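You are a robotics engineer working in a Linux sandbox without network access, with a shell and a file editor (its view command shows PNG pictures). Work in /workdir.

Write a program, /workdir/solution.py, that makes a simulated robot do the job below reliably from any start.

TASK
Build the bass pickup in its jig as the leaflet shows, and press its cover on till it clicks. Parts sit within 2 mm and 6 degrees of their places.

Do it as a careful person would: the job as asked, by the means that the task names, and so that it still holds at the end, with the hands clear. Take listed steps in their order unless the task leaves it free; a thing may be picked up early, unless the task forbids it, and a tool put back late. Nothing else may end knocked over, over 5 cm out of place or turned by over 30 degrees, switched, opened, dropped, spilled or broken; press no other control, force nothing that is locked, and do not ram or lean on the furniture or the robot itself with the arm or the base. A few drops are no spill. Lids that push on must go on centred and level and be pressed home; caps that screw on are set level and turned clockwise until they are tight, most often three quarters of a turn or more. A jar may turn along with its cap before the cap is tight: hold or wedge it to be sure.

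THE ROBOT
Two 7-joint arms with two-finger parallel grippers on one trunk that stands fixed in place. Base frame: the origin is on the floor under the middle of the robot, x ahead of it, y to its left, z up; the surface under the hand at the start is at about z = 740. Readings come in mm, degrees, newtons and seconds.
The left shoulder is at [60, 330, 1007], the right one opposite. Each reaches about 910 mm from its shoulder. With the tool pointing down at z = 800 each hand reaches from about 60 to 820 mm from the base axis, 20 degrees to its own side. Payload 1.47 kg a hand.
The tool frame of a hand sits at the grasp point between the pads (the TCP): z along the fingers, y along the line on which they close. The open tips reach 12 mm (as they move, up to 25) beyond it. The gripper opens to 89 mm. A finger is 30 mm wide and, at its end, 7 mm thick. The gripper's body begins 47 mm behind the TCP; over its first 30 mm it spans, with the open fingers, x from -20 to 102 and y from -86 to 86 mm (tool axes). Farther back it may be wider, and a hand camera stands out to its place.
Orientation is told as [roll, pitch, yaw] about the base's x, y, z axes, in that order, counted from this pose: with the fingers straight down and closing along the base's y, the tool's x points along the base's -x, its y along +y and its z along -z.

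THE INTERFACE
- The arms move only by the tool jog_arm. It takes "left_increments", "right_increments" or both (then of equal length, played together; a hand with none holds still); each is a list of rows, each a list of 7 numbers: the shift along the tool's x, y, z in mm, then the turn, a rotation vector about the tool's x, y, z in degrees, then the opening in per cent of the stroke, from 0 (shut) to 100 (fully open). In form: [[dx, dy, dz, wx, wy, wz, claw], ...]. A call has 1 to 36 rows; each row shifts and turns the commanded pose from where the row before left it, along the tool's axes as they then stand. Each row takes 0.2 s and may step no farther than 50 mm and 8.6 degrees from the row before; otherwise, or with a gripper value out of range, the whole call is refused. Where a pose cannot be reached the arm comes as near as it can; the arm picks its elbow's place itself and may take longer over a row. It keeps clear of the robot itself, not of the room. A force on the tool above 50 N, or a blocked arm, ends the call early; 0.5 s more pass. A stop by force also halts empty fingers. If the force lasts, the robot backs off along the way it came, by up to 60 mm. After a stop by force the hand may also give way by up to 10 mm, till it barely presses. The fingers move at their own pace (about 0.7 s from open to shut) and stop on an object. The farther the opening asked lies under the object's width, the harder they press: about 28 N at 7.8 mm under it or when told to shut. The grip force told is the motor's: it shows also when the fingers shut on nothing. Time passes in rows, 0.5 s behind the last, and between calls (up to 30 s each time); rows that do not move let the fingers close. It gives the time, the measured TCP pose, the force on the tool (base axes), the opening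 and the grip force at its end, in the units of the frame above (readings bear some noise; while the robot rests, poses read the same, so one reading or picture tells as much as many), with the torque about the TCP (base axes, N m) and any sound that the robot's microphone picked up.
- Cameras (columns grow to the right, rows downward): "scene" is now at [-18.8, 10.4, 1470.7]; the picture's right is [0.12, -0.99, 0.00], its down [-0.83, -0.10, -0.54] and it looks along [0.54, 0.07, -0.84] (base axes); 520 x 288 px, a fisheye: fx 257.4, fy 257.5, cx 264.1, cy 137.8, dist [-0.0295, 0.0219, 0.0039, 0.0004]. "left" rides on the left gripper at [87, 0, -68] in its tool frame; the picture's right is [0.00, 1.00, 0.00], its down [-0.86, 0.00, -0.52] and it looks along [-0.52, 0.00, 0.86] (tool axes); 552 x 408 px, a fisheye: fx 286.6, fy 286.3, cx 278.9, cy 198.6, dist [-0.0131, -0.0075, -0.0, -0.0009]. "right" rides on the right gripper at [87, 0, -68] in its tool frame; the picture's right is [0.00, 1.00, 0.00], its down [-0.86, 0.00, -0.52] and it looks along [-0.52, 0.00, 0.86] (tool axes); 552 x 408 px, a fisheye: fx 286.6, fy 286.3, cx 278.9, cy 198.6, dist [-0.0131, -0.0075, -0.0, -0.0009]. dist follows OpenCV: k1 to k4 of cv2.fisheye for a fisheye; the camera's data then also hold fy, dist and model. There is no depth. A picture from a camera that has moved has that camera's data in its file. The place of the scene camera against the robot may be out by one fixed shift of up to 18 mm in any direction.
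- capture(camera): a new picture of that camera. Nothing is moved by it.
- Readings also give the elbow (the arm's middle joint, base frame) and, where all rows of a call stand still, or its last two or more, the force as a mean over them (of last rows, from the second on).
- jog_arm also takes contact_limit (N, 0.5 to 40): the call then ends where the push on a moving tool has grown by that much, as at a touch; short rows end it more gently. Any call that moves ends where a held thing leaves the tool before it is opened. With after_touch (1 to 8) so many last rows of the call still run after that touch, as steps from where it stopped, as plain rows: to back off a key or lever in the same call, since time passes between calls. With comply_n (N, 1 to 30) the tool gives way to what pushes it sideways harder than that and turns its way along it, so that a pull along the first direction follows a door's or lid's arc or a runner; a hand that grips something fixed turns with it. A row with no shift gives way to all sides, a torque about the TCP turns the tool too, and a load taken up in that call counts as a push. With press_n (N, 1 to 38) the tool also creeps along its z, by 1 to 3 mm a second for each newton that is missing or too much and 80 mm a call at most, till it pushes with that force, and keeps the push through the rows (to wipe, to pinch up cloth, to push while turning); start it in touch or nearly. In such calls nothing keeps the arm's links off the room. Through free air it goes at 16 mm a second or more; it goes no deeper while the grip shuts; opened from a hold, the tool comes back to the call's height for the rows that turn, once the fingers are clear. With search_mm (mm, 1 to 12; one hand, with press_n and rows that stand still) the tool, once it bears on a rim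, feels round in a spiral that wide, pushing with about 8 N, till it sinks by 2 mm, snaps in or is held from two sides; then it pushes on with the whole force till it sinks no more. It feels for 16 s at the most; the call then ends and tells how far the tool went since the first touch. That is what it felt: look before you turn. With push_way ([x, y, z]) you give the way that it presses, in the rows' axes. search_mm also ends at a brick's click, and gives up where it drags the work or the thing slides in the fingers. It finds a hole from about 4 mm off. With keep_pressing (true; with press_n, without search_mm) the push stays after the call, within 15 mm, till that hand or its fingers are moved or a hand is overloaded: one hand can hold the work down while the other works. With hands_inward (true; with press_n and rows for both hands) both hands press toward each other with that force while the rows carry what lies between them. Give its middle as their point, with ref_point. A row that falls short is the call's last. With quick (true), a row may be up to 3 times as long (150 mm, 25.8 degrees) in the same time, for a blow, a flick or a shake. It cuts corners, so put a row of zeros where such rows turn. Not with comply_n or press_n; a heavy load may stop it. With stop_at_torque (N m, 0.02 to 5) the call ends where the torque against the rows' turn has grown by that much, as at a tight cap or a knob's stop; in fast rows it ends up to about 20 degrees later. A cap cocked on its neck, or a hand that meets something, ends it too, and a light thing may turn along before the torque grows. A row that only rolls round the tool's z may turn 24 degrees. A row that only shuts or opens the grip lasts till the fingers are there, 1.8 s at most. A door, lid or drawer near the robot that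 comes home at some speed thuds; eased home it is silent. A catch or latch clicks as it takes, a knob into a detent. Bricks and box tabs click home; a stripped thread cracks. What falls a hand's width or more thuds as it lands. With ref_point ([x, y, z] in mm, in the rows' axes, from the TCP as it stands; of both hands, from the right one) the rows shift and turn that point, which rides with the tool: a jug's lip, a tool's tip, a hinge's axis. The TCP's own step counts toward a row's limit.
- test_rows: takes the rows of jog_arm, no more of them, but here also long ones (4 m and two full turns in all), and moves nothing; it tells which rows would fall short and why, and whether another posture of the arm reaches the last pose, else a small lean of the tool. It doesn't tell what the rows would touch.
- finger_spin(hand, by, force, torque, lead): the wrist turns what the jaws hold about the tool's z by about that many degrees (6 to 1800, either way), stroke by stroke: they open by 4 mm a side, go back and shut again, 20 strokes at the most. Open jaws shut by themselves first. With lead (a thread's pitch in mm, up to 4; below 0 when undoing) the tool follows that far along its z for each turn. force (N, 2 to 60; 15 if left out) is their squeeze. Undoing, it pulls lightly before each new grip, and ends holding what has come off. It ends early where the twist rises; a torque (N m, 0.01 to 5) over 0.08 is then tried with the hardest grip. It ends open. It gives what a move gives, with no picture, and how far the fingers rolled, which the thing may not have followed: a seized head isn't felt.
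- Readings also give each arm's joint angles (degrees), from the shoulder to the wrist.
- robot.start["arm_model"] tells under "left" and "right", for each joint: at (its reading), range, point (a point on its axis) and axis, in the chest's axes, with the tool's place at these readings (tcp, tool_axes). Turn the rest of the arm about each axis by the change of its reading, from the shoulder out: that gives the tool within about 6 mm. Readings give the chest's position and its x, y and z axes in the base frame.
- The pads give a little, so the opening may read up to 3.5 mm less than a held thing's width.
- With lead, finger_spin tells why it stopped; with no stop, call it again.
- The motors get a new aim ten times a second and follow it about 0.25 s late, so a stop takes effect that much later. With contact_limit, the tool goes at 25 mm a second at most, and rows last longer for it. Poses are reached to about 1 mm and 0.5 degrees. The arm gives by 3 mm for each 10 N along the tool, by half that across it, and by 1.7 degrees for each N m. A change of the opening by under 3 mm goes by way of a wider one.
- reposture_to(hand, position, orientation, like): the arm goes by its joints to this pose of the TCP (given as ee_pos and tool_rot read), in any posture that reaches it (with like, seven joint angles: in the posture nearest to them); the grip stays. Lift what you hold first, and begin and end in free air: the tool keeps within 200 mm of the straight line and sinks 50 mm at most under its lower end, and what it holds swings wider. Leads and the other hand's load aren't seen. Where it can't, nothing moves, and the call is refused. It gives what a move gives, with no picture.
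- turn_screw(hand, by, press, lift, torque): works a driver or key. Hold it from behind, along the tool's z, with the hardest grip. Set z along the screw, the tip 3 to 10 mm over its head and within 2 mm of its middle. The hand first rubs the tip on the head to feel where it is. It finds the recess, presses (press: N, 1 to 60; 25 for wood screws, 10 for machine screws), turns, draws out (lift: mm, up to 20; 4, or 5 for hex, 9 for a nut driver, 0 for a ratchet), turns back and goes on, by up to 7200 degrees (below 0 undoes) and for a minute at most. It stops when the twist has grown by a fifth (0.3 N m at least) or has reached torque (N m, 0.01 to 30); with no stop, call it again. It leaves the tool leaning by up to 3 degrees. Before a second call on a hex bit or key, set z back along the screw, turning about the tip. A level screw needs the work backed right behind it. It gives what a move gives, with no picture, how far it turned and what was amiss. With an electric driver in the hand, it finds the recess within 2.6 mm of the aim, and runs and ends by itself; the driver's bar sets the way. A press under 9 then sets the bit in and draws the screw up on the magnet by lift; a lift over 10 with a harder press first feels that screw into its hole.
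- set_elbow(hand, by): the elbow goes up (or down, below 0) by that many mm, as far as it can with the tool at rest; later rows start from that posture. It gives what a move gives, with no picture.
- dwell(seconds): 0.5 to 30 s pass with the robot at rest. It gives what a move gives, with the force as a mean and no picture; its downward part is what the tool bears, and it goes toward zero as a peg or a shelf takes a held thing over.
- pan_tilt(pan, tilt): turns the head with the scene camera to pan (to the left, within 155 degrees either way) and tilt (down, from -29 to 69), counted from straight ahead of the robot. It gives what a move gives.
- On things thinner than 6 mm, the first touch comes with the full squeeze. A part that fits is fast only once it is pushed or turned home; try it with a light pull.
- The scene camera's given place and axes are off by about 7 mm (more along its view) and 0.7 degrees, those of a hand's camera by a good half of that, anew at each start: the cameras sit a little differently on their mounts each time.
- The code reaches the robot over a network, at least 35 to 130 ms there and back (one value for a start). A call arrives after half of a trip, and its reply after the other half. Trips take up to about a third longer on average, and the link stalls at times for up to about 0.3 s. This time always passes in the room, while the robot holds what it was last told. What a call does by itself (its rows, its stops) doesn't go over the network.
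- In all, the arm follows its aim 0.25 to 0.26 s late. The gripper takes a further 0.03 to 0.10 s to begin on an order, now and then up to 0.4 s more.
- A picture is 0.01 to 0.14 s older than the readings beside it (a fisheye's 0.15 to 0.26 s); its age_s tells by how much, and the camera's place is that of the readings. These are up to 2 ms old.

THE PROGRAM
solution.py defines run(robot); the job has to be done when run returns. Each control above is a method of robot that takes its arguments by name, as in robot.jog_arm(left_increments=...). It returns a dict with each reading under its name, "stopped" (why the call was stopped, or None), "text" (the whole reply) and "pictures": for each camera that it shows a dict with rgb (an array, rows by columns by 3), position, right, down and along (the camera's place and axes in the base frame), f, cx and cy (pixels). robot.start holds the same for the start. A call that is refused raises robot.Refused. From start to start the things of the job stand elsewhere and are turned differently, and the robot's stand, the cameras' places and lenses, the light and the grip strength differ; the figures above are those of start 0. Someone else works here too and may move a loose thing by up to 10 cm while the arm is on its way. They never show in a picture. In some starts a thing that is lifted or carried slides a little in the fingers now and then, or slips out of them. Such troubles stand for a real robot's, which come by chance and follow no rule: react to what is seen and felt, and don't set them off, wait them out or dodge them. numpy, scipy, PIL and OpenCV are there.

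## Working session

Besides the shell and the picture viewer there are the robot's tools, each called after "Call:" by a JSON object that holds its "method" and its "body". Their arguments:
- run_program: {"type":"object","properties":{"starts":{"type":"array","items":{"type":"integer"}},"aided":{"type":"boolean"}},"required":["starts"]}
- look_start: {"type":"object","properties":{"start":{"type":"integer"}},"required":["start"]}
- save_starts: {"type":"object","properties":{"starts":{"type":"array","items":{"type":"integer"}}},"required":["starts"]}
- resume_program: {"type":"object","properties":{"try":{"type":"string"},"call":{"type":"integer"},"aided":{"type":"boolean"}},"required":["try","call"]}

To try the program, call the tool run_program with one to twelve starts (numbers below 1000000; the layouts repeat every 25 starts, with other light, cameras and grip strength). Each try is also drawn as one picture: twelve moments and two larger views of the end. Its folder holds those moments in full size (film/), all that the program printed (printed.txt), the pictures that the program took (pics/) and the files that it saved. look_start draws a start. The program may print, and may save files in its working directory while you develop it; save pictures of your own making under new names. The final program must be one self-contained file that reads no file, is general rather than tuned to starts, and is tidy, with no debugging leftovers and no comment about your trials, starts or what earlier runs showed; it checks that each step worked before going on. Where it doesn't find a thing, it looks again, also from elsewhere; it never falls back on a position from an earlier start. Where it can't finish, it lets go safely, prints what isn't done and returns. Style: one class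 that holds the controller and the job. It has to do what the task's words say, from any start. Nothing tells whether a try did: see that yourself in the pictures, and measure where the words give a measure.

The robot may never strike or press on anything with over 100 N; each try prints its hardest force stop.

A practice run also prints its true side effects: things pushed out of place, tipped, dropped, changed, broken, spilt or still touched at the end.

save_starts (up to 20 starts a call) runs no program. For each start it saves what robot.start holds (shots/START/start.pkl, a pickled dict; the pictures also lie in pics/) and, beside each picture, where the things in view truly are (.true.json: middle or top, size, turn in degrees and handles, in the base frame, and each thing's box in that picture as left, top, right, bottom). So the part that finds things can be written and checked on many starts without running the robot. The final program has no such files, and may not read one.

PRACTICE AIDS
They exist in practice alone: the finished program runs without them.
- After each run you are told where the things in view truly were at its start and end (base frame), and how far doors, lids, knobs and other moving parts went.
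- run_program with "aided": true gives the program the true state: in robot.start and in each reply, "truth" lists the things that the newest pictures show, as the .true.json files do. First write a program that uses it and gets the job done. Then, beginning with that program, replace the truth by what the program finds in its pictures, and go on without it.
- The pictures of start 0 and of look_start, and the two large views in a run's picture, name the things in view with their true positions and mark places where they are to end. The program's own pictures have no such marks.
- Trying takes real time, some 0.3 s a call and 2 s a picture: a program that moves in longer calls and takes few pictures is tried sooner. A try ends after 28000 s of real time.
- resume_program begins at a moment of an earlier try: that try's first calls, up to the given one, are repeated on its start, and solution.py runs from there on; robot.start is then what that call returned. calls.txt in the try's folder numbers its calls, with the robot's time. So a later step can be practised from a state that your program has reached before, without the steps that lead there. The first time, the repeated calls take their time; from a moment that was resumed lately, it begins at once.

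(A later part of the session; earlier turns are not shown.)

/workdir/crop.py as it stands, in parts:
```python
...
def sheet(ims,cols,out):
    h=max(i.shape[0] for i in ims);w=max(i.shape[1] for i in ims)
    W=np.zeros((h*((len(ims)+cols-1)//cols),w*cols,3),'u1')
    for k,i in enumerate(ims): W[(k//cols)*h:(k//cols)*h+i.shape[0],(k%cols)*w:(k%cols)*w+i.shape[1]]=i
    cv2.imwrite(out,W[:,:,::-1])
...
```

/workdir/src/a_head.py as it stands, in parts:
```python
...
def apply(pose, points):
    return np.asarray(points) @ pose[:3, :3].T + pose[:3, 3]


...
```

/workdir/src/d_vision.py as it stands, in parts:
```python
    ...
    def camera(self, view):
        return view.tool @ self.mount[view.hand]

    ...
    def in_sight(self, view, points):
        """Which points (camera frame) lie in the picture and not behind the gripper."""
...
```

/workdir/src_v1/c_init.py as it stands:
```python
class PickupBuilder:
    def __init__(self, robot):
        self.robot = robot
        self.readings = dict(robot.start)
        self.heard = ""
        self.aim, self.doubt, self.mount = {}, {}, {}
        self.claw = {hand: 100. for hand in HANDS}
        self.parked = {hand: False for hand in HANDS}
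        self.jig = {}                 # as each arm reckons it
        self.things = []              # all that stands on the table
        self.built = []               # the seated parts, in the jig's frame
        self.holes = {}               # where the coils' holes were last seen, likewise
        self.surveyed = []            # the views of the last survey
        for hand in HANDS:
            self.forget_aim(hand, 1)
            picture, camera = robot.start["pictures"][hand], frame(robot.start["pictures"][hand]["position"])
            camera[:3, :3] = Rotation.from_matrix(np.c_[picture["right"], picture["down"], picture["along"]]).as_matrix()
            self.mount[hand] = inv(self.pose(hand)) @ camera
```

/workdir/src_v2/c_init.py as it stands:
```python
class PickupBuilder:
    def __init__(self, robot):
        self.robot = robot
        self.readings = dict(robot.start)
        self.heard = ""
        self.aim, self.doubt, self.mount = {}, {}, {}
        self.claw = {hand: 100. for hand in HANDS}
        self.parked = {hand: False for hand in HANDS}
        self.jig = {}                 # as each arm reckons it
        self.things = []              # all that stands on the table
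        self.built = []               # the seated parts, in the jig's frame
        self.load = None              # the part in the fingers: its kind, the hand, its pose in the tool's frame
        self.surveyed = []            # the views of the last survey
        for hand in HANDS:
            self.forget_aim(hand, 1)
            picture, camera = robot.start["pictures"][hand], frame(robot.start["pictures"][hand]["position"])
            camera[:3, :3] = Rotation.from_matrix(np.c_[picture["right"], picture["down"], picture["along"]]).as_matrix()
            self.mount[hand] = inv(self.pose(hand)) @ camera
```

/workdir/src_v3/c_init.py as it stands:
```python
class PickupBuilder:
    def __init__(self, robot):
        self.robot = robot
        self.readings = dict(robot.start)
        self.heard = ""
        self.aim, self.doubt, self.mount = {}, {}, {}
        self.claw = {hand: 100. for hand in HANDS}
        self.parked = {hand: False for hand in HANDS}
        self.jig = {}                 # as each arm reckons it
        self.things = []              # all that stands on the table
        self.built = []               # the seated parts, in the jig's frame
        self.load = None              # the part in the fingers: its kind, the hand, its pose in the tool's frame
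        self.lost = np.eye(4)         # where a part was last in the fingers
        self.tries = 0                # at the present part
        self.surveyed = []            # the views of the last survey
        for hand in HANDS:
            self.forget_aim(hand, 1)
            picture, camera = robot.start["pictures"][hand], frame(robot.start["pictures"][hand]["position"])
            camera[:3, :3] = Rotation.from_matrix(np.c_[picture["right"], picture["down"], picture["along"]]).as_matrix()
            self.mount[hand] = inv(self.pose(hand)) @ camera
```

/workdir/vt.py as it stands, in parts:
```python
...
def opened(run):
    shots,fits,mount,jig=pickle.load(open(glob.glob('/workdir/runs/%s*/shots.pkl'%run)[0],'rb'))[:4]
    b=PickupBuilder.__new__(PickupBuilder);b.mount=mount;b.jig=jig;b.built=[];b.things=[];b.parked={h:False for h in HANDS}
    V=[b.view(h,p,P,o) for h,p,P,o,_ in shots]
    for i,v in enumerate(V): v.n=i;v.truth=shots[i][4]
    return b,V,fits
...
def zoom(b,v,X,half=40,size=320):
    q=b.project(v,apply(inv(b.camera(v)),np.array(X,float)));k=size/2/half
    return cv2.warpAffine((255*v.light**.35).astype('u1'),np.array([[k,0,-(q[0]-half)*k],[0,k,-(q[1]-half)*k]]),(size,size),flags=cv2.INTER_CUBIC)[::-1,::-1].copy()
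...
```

Call:
{"method": "run_program", "body": {"starts": [28,32,33,34,35,36], "aided": true}}

```text
start 28: the program ran to its end; ended at 1662 s after 813 calls; force stops 0; side effects: none; picture: runs/027_start28/film.png
truly, at the start (base frame, mm): pickup baseplate middle [518.0, 202.0, 750.0], turned 65.0 degrees; ferrite bar middle [441.0, 34.0, 757.0], turned -95.0 degrees; wound coil middle [661.0, 234.0, 746.0], turned 36.0 degrees; wound coil middle [651.0, 141.0, 746.0], turned 168.0 degrees; pole piece middle [506.0, 6.0, 752.0], turned 168.0 degrees; pole piece middle [474.0, -198.0, 752.0], turned 3.0 degrees; pole piece middle [582.0, -362.0, 752.0], turned -102.0 degrees; pole piece middle [697.0, -75.0, 752.0], turned -63.0 degrees; pole piece middle [569.0, -188.0, 752.0], turned -179.0 degrees; pole piece middle [543.0, 122.0, 752.0], turned 62.0 degrees; pole piece middle [524.0, -185.0, 752.0], turned -74.0 degrees; pickup cover middle [502.0, -103.0, 750.0], turned -126.0 degrees; magnet rest middle [441.0, 34.0, 747.0], turned -95.0 degrees; pole holder middle [635.0, -180.0, 747.0], turned -90.0 degrees
truly, at the end (base frame, mm): pickup baseplate middle [625.0, 10.0, 770.0], turned -90.0 degrees; ferrite bar middle [564.0, 7.0, 745.0], turned -94.0 degrees; wound coil middle [663.0, 222.0, 751.0], turned 35.0 degrees; wound coil middle [594.0, 166.0, 746.0], turned 167.0 degrees; pole piece middle [506.0, 6.0, 752.0], turned 168.0 degrees; pole piece middle [474.0, -198.0, 752.0], turned 3.0 degrees; pole piece middle [582.0, -362.0, 752.0], turned -102.0 degrees; pole piece middle [569.0, -188.0, 752.0], turned -179.0 degrees; pole piece middle [543.0, 122.0, 752.0], turned 62.0 degrees; pole piece middle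 [524.0, -185.0, 752.0], turned -74.0 degrees; pole piece middle [681.0, 24.0, 752.0], turned -37.0 degrees; pickup cover middle [502.0, -103.0, 750.0], turned -126.0 degrees; magnet rest middle [441.0, 34.0, 747.0], turned -95.0 degrees; leaflet middle [885.0, 14.0, 873.0], turned -89.0 degrees; pole holder middle [635.0, -180.0, 747.0], turned -90.0 degrees
Setback: the bar slipped out of the fingers
Setback: the bar is no longer where it was
Setback: the bar is no longer where it was
Setback: the bar is no longer where it was
built 1 robot time 1662.0 real 2296

start 32: the program ran to its end; ended at 1655 s after 853 calls; force stops 0; side effects: none; picture: runs/027_start32/film.png
truly, at the start (base frame, mm): pickup baseplate middle [421.0, 377.0, 750.0], turned 120.0 degrees; ferrite bar middle [471.0, 85.0, 757.0], turned -83.0 degrees; wound coil middle [536.0, 277.0, 746.0], turned 161.0 degrees; wound coil middle [456.0, 222.0, 746.0], turned 100.0 degrees; pole piece middle [469.0, -29.0, 752.0], turned 4.0 degrees; pole piece middle [547.0, 23.0, 752.0], turned -122.0 degrees; pole piece middle [662.0, -147.0, 752.0], turned -28.0 degrees; pole piece middle [641.0, -230.0, 752.0], turned 33.0 degrees; pole piece middle [502.0, -120.0, 752.0], turned 23.0 degrees; pole piece middle [399.0, 36.0, 752.0], turned -151.0 degrees; pole piece middle [661.0, -38.0, 752.0], turned -101.0 degrees; pickup cover middle [428.0, -178.0, 750.0], turned 84.0 degrees; pole holder middle [585.0, -80.0, 747.0], turned -90.0 degrees; magnet rest middle [471.0, 85.0, 747.0], turned -83.0 degrees; leaflet middle [802.0, 101.0, 873.0], turned -94.0 degrees
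truly, at the end (base frame, mm): pickup baseplate middle [575.0, 110.0, 770.0], turned 90.0 degrees; ferrite bar middle [509.0, 96.0, 743.0], turned -86.0 degrees; wound coil middle [536.0, 277.0, 746.0], turned 161.0 degrees; wound coil middle [456.0, 222.0, 746.0], turned 100.0 degrees; pole piece middle [469.0, -29.0, 752.0], turned 4.0 degrees; pole piece middle [547.0, 23.0, 752.0], turned -122.0 degrees; pole piece middle [662.0, -147.0, 752.0], turned -28.0 degrees; pole piece middle [641.0, -230.0, 752.0], turned 33.0 degrees; pole piece middle [624.0, 95.0, 752.0], turned -132.0 degrees; pole piece middle [502.0, -120.0, 752.0], turned 23.0 degrees; pole piece middle [399.0, 36.0, 752.0], turned -151.0 degrees; pole piece middle [661.0, -38.0, 752.0], turned -101.0 degrees; pickup cover middle [428.0, -178.0, 750.0], turned 84.0 degrees; magnet rest middle [436.0, 69.0, 747.0], turned -83.0 degrees; pole holder middle [585.0, -80.0, 747.0], turned -90.0 degrees; leaflet middle [802.0, 101.0, 873.0], turned -94.0 degrees
Setback: the bar slipped out of the fingers
Setback: the bar is no longer where it was
Setback: the bar does not sit in its seat
Setback: the bar does not sit in its seat
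Setback: the bar does not sit in its seat
built 1 robot time 1654.5 real 2278

start 33: the program ran to its end; ended at 1320 s after 858 calls; force stops 0; side effects: none; picture: runs/027_start33/film.png
truly, at the start (base frame, mm): pickup baseplate middle [555.0, 264.0, 750.0], turned -83.0 degrees; ferrite bar middle [535.0, -11.0, 757.0], turned -63.0 degrees; wound coil middle [649.0, 157.0, 746.0], turned 67.0 degrees; wound coil middle [501.0, 129.0, 746.0], turned -83.0 degrees; pole piece middle [548.0, -309.0, 752.0], turned -95.0 degrees; pole piece middle [607.0, -107.0, 752.0], turned 53.0 degrees; pole piece middle [464.0, -25.0, 752.0], turned 9.0 degrees; pole piece middle [562.0, 62.0, 752.0], turned 9.0 degrees; pole piece middle [753.0, -120.0, 752.0], turned 107.0 degrees; pole piece middle [764.0, 128.0, 752.0], turned 9.0 degrees; pole piece middle [556.0, 105.0, 752.0], turned 79.0 degrees; pole piece middle [669.0, -329.0, 752.0], turned -74.0 degrees; pickup cover middle [519.0, -158.0, 750.0], turned -92.0 degrees; magnet rest middle [535.0, -11.0, 747.0], turned -63.0 degrees
truly, at the end (base frame, mm): pickup baseplate middle [675.0, 10.0, 769.0], turned -90.0 degrees; wound coil middle [664.0, 11.0, 773.0], turned -90.0 degrees; wound coil middle [687.0, 10.0, 773.0], turned -90.0 degrees; pole piece middle [687.0, 20.0, 773.0], turned -9.0 degrees; pole piece middle [607.0, -107.0, 752.0], turned 53.0 degrees; pole piece middle [687.0, 39.0, 773.0], turned 32.0 degrees; pole piece middle [562.0, 62.0, 752.0], turned 9.0 degrees; pole piece middle [753.0, -120.0, 752.0], turned 107.0 degrees; pole piece middle [764.0, 128.0, 752.0], turned 9.0 degrees; pole piece middle [664.0, 1.0, 773.0], turned 71.0 degrees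; pole piece middle [669.0, -329.0, 752.0], turned -74.0 degrees; pickup cover middle [519.0, -158.0, 750.0], turned -92.0 degrees; magnet rest middle [535.0, -11.0, 747.0], turned -63.0 degrees; pole holder middle [685.0, -180.0, 747.0], turned -90.0 degrees; leaflet middle [921.0, -81.0, 873.0], turned -87.0 degrees
Setback: the bar slipped out of the fingers
Setback: the coil slipped out of the fingers
Setback: the coil slipped out of the fingers
Setback: the pole slipped out of the fingers
Setback: the pole slipped out of the fingers
Setback: the pole slipped out of the fingers
built 7 robot time 1320.2 real 1203

start 34: the program ran to its end; ended at 541 s after 349 calls; force stops 0; side effects: none; picture: runs/027_start34/film.png
truly, at the start (base frame, mm): pickup baseplate middle [763.0, 191.0, 751.0], turned 95.0 degrees; ferrite bar middle [541.0, 116.0, 757.0], turned -88.0 degrees; wound coil middle [552.0, 224.0, 746.0], turned -63.0 degrees; wound coil middle [678.0, 325.0, 746.0], turned 13.0 degrees; pole piece middle [616.0, -40.0, 752.0], turned -25.0 degrees; pole piece middle [698.0, -210.0, 752.0], turned 152.0 degrees; pole piece middle [577.0, -125.0, 752.0], turned -109.0 degrees; pole piece middle [476.0, 66.0, 752.0], turned -150.0 degrees; pole piece middle [737.0, 99.0, 752.0], turned 177.0 degrees; pole piece middle [527.0, -106.0, 752.0], turned -122.0 degrees; pole piece middle [595.0, 97.0, 752.0], turned -7.0 degrees; pole piece middle [613.0, 62.0, 752.0], turned -104.0 degrees; pickup cover middle [518.0, -13.0, 750.0], turned 110.0 degrees; magnet rest middle [541.0, 116.0, 747.0], turned -88.0 degrees; pole holder middle [685.0, -80.0, 747.0], turned -90.0 degrees
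truly, at the end (base frame, mm): pickup baseplate middle [675.0, 111.0, 770.0], turned 90.0 degrees; ferrite bar middle [579.0, 116.0, 743.0], turned -88.0 degrees; wound coil middle [552.0, 224.0, 746.0], turned -63.0 degrees; wound coil middle [678.0, 325.0, 746.0], turned 13.0 degrees; pole piece middle [616.0, -40.0, 752.0], turned -25.0 degrees; pole piece middle [698.0, -210.0, 752.0], turned 152.0 degrees; pole piece middle [577.0, -125.0, 752.0], turned -109.0 degrees; pole piece middle [737.0, 99.0, 752.0], turned 177.0 degrees; pole piece middle [527.0, -106.0, 752.0], turned -122.0 degrees; pole piece middle [613.0, 62.0, 752.0], turned -104.0 degrees; pickup cover middle [518.0, -13.0, 750.0], turned 110.0 degrees; pole holder middle [685.0, -80.0, 747.0], turned -90.0 degrees; magnet rest middle [541.0, 116.0, 747.0], turned -88.0 degrees; leaflet middle [917.0, 127.0, 873.0], turned -92.0 degrees
Setback: the bar slipped out of the fingers
Setback: the bar is out of the fingers' reach
Setback: the bar is out of the fingers' reach
Setback: the bar is out of the fingers' reach
Setback: the bar is out of the fingers' reach
Setback: the bar is out of the fingers' reach
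Setback: the bar is out of the fingers' reach
built 1 robot time 540.3 real 526

start 35: the program ran to its end; ended at 1388 s after 824 calls; force stops 0; side effects: none; picture: runs/027_start35/film.png
truly, at the start (base frame, mm): pickup baseplate middle [559.0, 263.0, 751.0], turned 144.0 degrees; ferrite bar middle [531.0, 22.0, 757.0], turned -95.0 degrees; wound coil middle [707.0, 356.0, 746.0], turned -163.0 degrees; wound coil middle [546.0, 143.0, 746.0], turned -174.0 degrees; pole piece middle [464.0, 176.0, 752.0], turned 99.0 degrees; pole piece middle [618.0, -139.0, 752.0], turned -58.0 degrees; pole piece middle [581.0, 24.0, 752.0], turned 171.0 degrees; pole piece middle [612.0, -96.0, 752.0], turned -108.0 degrees; pole piece middle [592.0, -32.0, 752.0], turned -16.0 degrees; pole piece middle [750.0, -28.0, 752.0], turned -65.0 degrees; pole piece middle [503.0, -57.0, 752.0], turned 152.0 degrees; pole piece middle [755.0, 87.0, 752.0], turned -55.0 degrees; pickup cover middle [537.0, -184.0, 750.0], turned 94.0 degrees; magnet rest middle [531.0, 22.0, 747.0], turned -95.0 degrees; pole holder middle [685.0, -130.0, 747.0], turned -90.0 degrees
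truly, at the end (base frame, mm): pickup baseplate middle [675.0, 60.0, 769.0], turned 90.0 degrees; ferrite bar middle [674.0, 61.0, 764.0], turned -90.0 degrees; wound coil middle [707.0, 356.0, 746.0], turned -163.0 degrees; wound coil middle [526.0, 106.0, 751.0], turned -180.0 degrees; pole piece middle [464.0, 176.0, 752.0], turned 99.0 degrees; pole piece middle [618.0, -139.0, 752.0], turned -58.0 degrees; pole piece middle [581.0, 24.0, 752.0], turned 171.0 degrees; pole piece middle [612.0, -96.0, 752.0], turned -108.0 degrees; pole piece middle [592.0, -32.0, 752.0], turned -16.0 degrees; pole piece middle [750.0, -28.0, 752.0], turned -65.0 degrees; pole piece middle [503.0, -57.0, 752.0], turned 152.0 degrees; pole piece middle [755.0, 87.0, 752.0], turned -55.0 degrees; pickup cover middle [537.0, -184.0, 750.0], turned 94.0 degrees; magnet rest middle [531.0, 22.0, 747.0], turned -95.0 degrees; pole holder middle [685.0, -130.0, 747.0], turned -90.0 degrees; leaflet middle [910.0, 13.0, 873.0], turned -96.0 degrees
Setback: the bar slipped out of the fingers
Setback: the coil slipped out of the fingers
built 2 robot time 1387.9 real 1495

start 36: the program ran to its end; ended at 1478 s after 899 calls; force stops 0; side effects: none; picture: runs/027_start36/film.png
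truly, at the start (base frame, mm): pickup baseplate middle [492.0, 27.0, 750.0], turned -95.0 degrees; ferrite bar middle [522.0, -136.0, 757.0], turned -93.0 degrees; wound coil middle [521.0, 174.0, 746.0], turned -112.0 degrees; wound coil middle [710.0, 202.0, 746.0], turned 62.0 degrees; pole piece middle [711.0, -407.0, 752.0], turned -52.0 degrees; pole piece middle [509.0, -54.0, 752.0], turned -111.0 degrees; pole piece middle [541.0, -270.0, 752.0], turned -80.0 degrees; pole piece middle [471.0, -167.0, 752.0], turned 160.0 degrees; pole piece middle [564.0, 85.0, 752.0], turned 124.0 degrees; pole piece middle [645.0, 56.0, 752.0], turned 65.0 degrees; pole piece middle [503.0, -272.0, 752.0], turned 159.0 degrees; pole piece middle [718.0, -4.0, 752.0], turned 100.0 degrees; pickup cover middle [534.0, -370.0, 750.0], turned 175.0 degrees; magnet rest middle [522.0, -136.0, 747.0], turned -93.0 degrees; pole holder middle [635.0, -230.0, 747.0], turned -90.0 degrees
truly, at the end (base frame, mm): pickup baseplate middle [625.0, -40.0, 769.0], turned -90.0 degrees; ferrite bar middle [624.0, -39.0, 764.0], turned -90.0 degrees; wound coil middle [636.0, -40.0, 773.0], turned -90.0 degrees; wound coil middle [486.0, -19.0, 751.0], turned 45.0 degrees; pole piece middle [711.0, -407.0, 752.0], turned -52.0 degrees; pole piece middle [508.0, -54.0, 752.0], turned -110.0 degrees; pole piece middle [541.0, -270.0, 752.0], turned -80.0 degrees; pole piece middle [471.0, -167.0, 752.0], turned 160.0 degrees; pole piece middle [564.0, 85.0, 752.0], turned 124.0 degrees; pole piece middle [645.0, 56.0, 752.0], turned 65.0 degrees; pole piece middle [503.0, -272.0, 752.0], turned 159.0 degrees; pole piece middle [718.0, -4.0, 752.0], turned 100.0 degrees; pickup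 cover middle [534.0, -370.0, 750.0], turned 175.0 degrees; magnet rest middle [522.0, -136.0, 747.0], turned -93.0 degrees; pole holder middle [635.0, -230.0, 747.0], turned -90.0 degrees; leaflet middle [888.0, -12.0, 873.0], turned -95.0 degrees
Setback: the bar slipped out of the fingers
Setback: the coil slipped out of the fingers
Setback: the coil slipped out of the fingers
built 3 robot time 1477.4 real 1476
```

```bash
cd /workdir; python3 lg.py 027
```

```text
== 027_start28 
  189 DROP bar new bar(583,13,765,-96,180) found bar(583,14,761,0,0,83) drag new bar(564,7,745,-94,90) found bar(617,12,777,0,0,90) 500 !the bar is no longer where it was found bar(621,11,778,0,0,90) 756 !the bar is no longer where it was found bar(654,141,751,-1,2,166) drag 955 !the bar is no longer where it was found bar(670,220,747,0,-1,35) drag found bar(669,219,748,0,1,36) drag new coil(663,222,751,35,90) found fallen bar(567,4,746,0,0,90)
== 027_start32 
  180 DROP bar new bar(509,96,743,-86,0) found bar(519,92,761,5,-35,77) 380 !the bar is no longer where it was found bar(563,97,765,0,-1,90) push_home 624 !the bar does not sit in its seat found bar(519,105,759,0,0,90) drag new rest(462,67,747,-83,0) found bar(562,104,765,0,0,90) push_home 1028 !the bar does not sit in its seat found bar(513,84,758,0,1,90) drag new rest(437,70,747,-83,0) found bar(562,104,764,0,-1,90) push_home 1489 !the bar does not sit in its seat found bar(475,217,750,0,-4,96)
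== 027_start33 
  187 DROP bar found bar(636,7,761,0,0,97) drag new bar(675,9,764,-90,180) SEATED 
  532 DROP coil new coil(489,123,746,-93,0) SEATED 
  640 DROP coil new coil(655,98,746,-3,0) drag new coil(659,134,746,-3,0) SEATED 
  809 DROP pole new piece(688,48,792,25,0) found pole(687,49,779,0,0,0) SEATED 
  974 DROP pole new piece(574,-252,745,-38,90) found fallen pole(574,-252,740,0,0,52) put_down new piece(498,72,745,-45,90) put_down new piece(524,70,752,-19,0) SEATED 
  1212 DROP pole found pole(555,105,740,0,0,0) SEATED
== 027_start34 drag new basep(746,221,751,93,0) SEATED 
  249 DROP bar new bar(579,116,743,-88,0) drag 288 !the bar is out of the fingers' reach drag 332 !the bar is out of the fingers' reach drag 374 !the bar is out of the fingers' reach drag 416 !the bar is out of the fingers' reach drag 457 !the bar is out of the fingers' reach drag 499 !the bar is out of the fingers' reach
== 027_start35 
  180 DROP bar found bar(675,61,761,0,0,89) push_home SEATED 
  359 DROP coil new coil(572,90,751,-176,90) found fallen coil(571,90,740,0,0,4) put_down new coil(526,106,751,180,90) found fallen coil(527,106,740,0,0,0) put_down found fallen coil(526,105,740,0,0,0) put_down found fallen coil(527,106,740,0,0,0) put_down found fallen coil(525,106,740,0,0,0) put_down new coil(524,105,751,180,90) found fallen coil(523,105,740,0,0,0) put_down found fallen coil(526,106,740,0,0,0)
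== 027_start36 
  179 DROP bar new bar(528,-134,757,-90,0) SEATED 
  281 DROP coil found coil(636,-40,768,0,0,90) push_home SEATED 
  465 DROP coil new coil(669,89,751,10,90) found fallen coil(670,89,740,0,0,10) put_down new coil(484,-19,751,45,90) found fallen coil(484,-20,740,0,0,45) put_down found fallen coil(484,-19,740,0,0,45) put_down new coil(486,-19,751,45,90) found fallen coil(485,-19,740,0,0,45) put_down new coil(476,-9,751,45,90) found fallen coil(486,-20,740,0,0,45) put_down found fallen coil(485,-19,740,0,0,45) put_down found fallen coil(489,-15,740,0,0,45)
```

```bash
cd /workdir; grep -h "  search" runs/027_start28/log.txt runs/027_start32/log.txt | awk '{ if ($0 ~ /search bar/) print }' | sed -E 's/ +/ /g' | cut -c1-100 | awk 'NR%3==1' | head -24; cat > t2.py <<'EOF'
from vt import *
ims=[]
for run,X in (('027_start32',(509,96,743)),('027_start28',(564,7,745)),('027_start34',(579,116,743))):
    b,V,F=opened(run)
    S=[v for v in V if any(t['name']=='ferrite bar' and norm(np.subtract(t['centre'],X))<2.5 for t in v.truth) and b.in_sight(v,apply(inv(b.camera(v)),np.array(X,float)))]
    S.sort(key=lambda v:norm(b.camera(v)[:3,3]-X));out=[]
    for v in S:
        if all(norm(b.camera(v)[:3,3]-b.camera(u)[:3,3])>50 for u in out): out.append(v)
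    out=[v for v in out if b.camera(v)[2,3]<990][:3]+[v for v in out if b.camera(v)[2,3]>990][:2]
    print(run,[(v.n,(b.camera(v)[:3,3]-X).astype(int).tolist()) for v in out])
    ims+=[zoom(b,v,X,287*50/norm(b.camera(v)[:3,3]-X),280) for v in out]+[np.zeros((280,280,3),'u1')]*(5-len(out))
sheet(ims,5,'v/a.png')
EOF
python3 t2.py
```

```text
 299.5 search bar [41, 42, 43] t 59 0.89 [582.56 13.58 761.28 0.39 -0.42 83.25]
 608.6 search bar [83, 84, 85] t 29 0.67 [621.49 11.15 778.49 -0.01 0.39 89.79]
 721.4 search bar [89, 90, 91] t 40 0.65 [668.62 219.12 746.82 -0. -0.81 35.15]
 918.2 search bar [112, 113, 114] t 35 0.65 [654.17 141.2 750.53 -0.51 1.54 165.57]
1119.2 search bar [135, 136, 137] t 31 0.62 [654.84 140.54 751.01 0.03 0.69 166.51]
1335.3 search bar [159, 160, 161] t 26 0.58 [563.24 -2.9 758.06 -0.01 0.45 89.92]
1549.5 search bar [167, 168, 169] t 40 0.59 [562.18 12.42 758.73 -0.44 -7.92 87.1 ]
 288.5 search bar [41, 42, 43] t 65 0.59 [463. 229.75 738.25 0.16 1.34 100.8 ]
 486.0 search bar [64, 65, 66] t 29 0.60 [563. 97.28 765.37 0.02 -0.95 89.95]
 732.1 search bar [92, 93, 94] t 36 0.55 [586.7 103.24 763.93 -0.01 -0.6 90.16]
 946.3 search bar [116, 117, 118] t 38 0.64 [562.34 103.62 765.09 0. -0.48 90.16]
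1134.0 search bar [125, 126, 127] t 45 0.70 [509.89 96.5 740.66 -0.03 -0.36 93.89]
1350.8 search bar [149, 150, 151] t 44 0.69 [510.04 96.19 741.2 0.01 0.05 94.07]
1598.6 search bar [177, 178, 179] t 38 0.68 [510.04 96.3 740.72 0.08 -0.06 93.94]
027_start32 [(148, [68, 48, 122]), (47, [3, -109, 113]), (170, [-3, -57, 160]), (181, [-44, -56, 255]), (153, [-44, 103, 253])]
027_start28 [(66, [52, -83, 137]), (160, [58, 20, 161]), (159, [-20, 60, 160]), (144, [-47, -67, 253]), (67, [-48, 90, 251])]
027_start34 [(87, [-13, -76, 252]), (35, [-16, 82, 254])]
```

View /workdir/v/a.png

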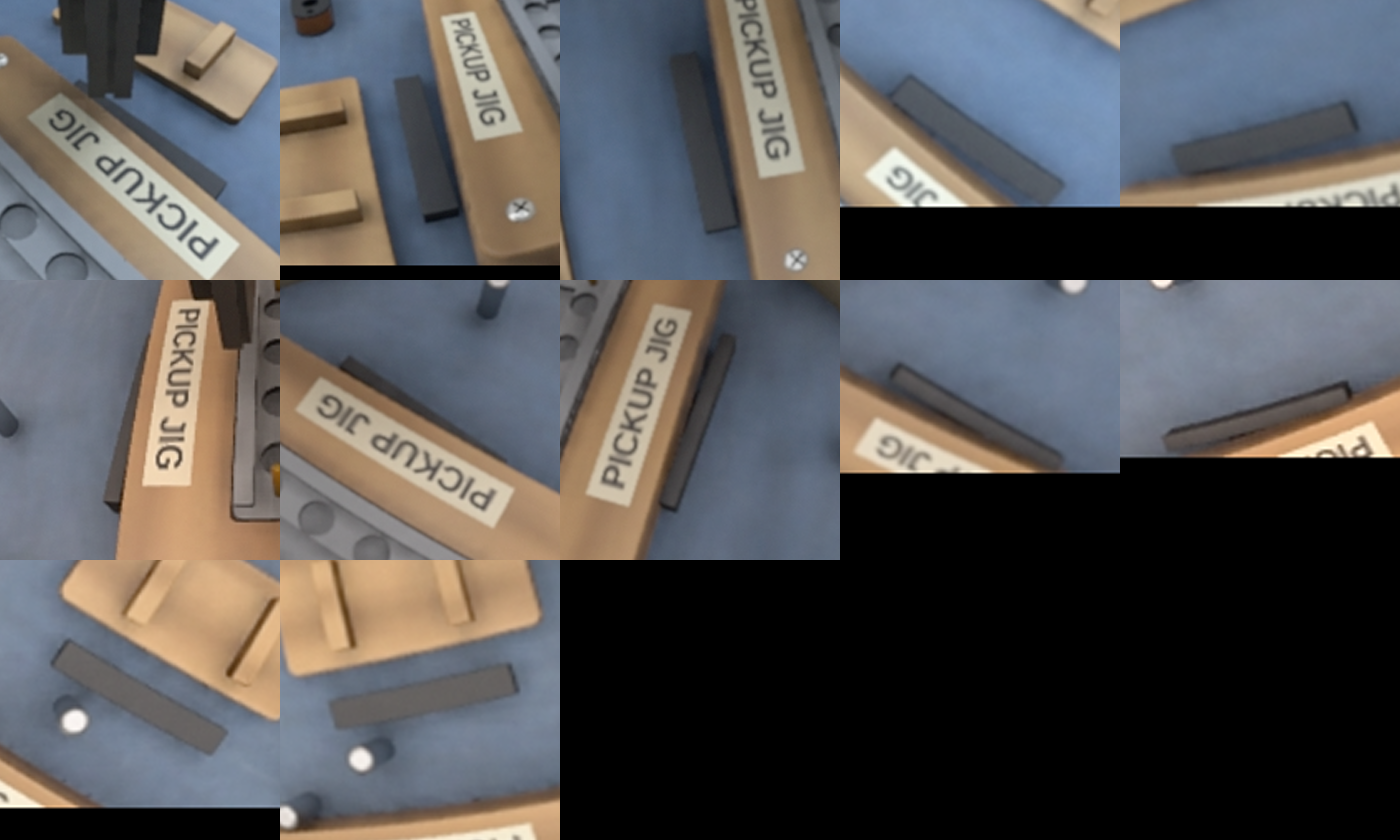

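```bash
cd /workdir; ls; ls src runs | head -80; wc -l src/*; cat mk.sh
```

```text
ba1.py
ba2.py
base.py
base2.py
built
crop.py
data.py
ed.py
ef.py
fd.py
geo.py
head.tmp
hp.py
keep.pkl
lg.py
lg.sh
m1.py
m2.py
m3.py
m4.py
mk.sh
mont.py
pics
pr.sh
runs
se.py
sh.py
shots
solution.py
src
src_v1
src_v2
src_v3
start0
t.py
t2.py
v
vt.py
runs:
002_start0
003_start0
004_start0
005_start0
006_start0
007_start0
008_start0
009_start0
010_start0
011_start0
012_start0
013_start0
014_start0
015_start26
016_start25
016_start27
016_start28
016_start29
016_start30
016_start31
016_start32
016_start33
016_start34
016_start35
016_start36
017_start26
018_start26
019_start26
020_start25
020_start32
020_start34
021_start25
021_start30
021_start32
021_start34
022_start25
022_start27
022_start28
022_start29
022_start31
022_start32
022_start33
022_start35
022_start36
023_start26
023_start34
024_start50
024_start51
024_start52
024_start53
024_start54
024_start55
024_start56
024_start57
024_start58
024_start59
024_start60
024_start61
025_start25
025_start26
025_start27
025_start29
025_start30
025_start31
026_start25
026_start26
026_start27
026_start29
026_start30
026_start31
027_start28
027_start32
027_start33
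027_start34
027_start35
027_start36

src:
a_head.py
   98 src/a_head.py
  204 src/b_shapes.py
   23 src/c_init.py
  151 src/c_motion.py
  242 src/d_vision.py
   99 src/dev_bar.py
   75 src/dev_base.py
   33 src/dev_collect.py
   34 src/dev_drop.py
   13 src/dev_init.py
   93 src/dev_run.py
  219 src/e_plan.py
  318 src/f_job.py
 1602 total
#!/bin/bash
# ./mk.sh tail...   or  ./mk.sh drop "WHICH={0:1};STOP=1;ROWS=(4,28);SEED=0"
cd /workdir; cat src/a_head.py src/b_shapes.py src/c_init.py src/c_motion.py src/d_vision.py src/e_plan.py src/f_job.py > solution.py
if [ "$1" = drop ]; then cat src/dev_run.py src/dev_drop.py >> solution.py; echo "$2" >> solution.py; else cat src/${1:-dev_run}.py >> solution.py; fi
python3 -c "import solution" && wc -l solution.py
```

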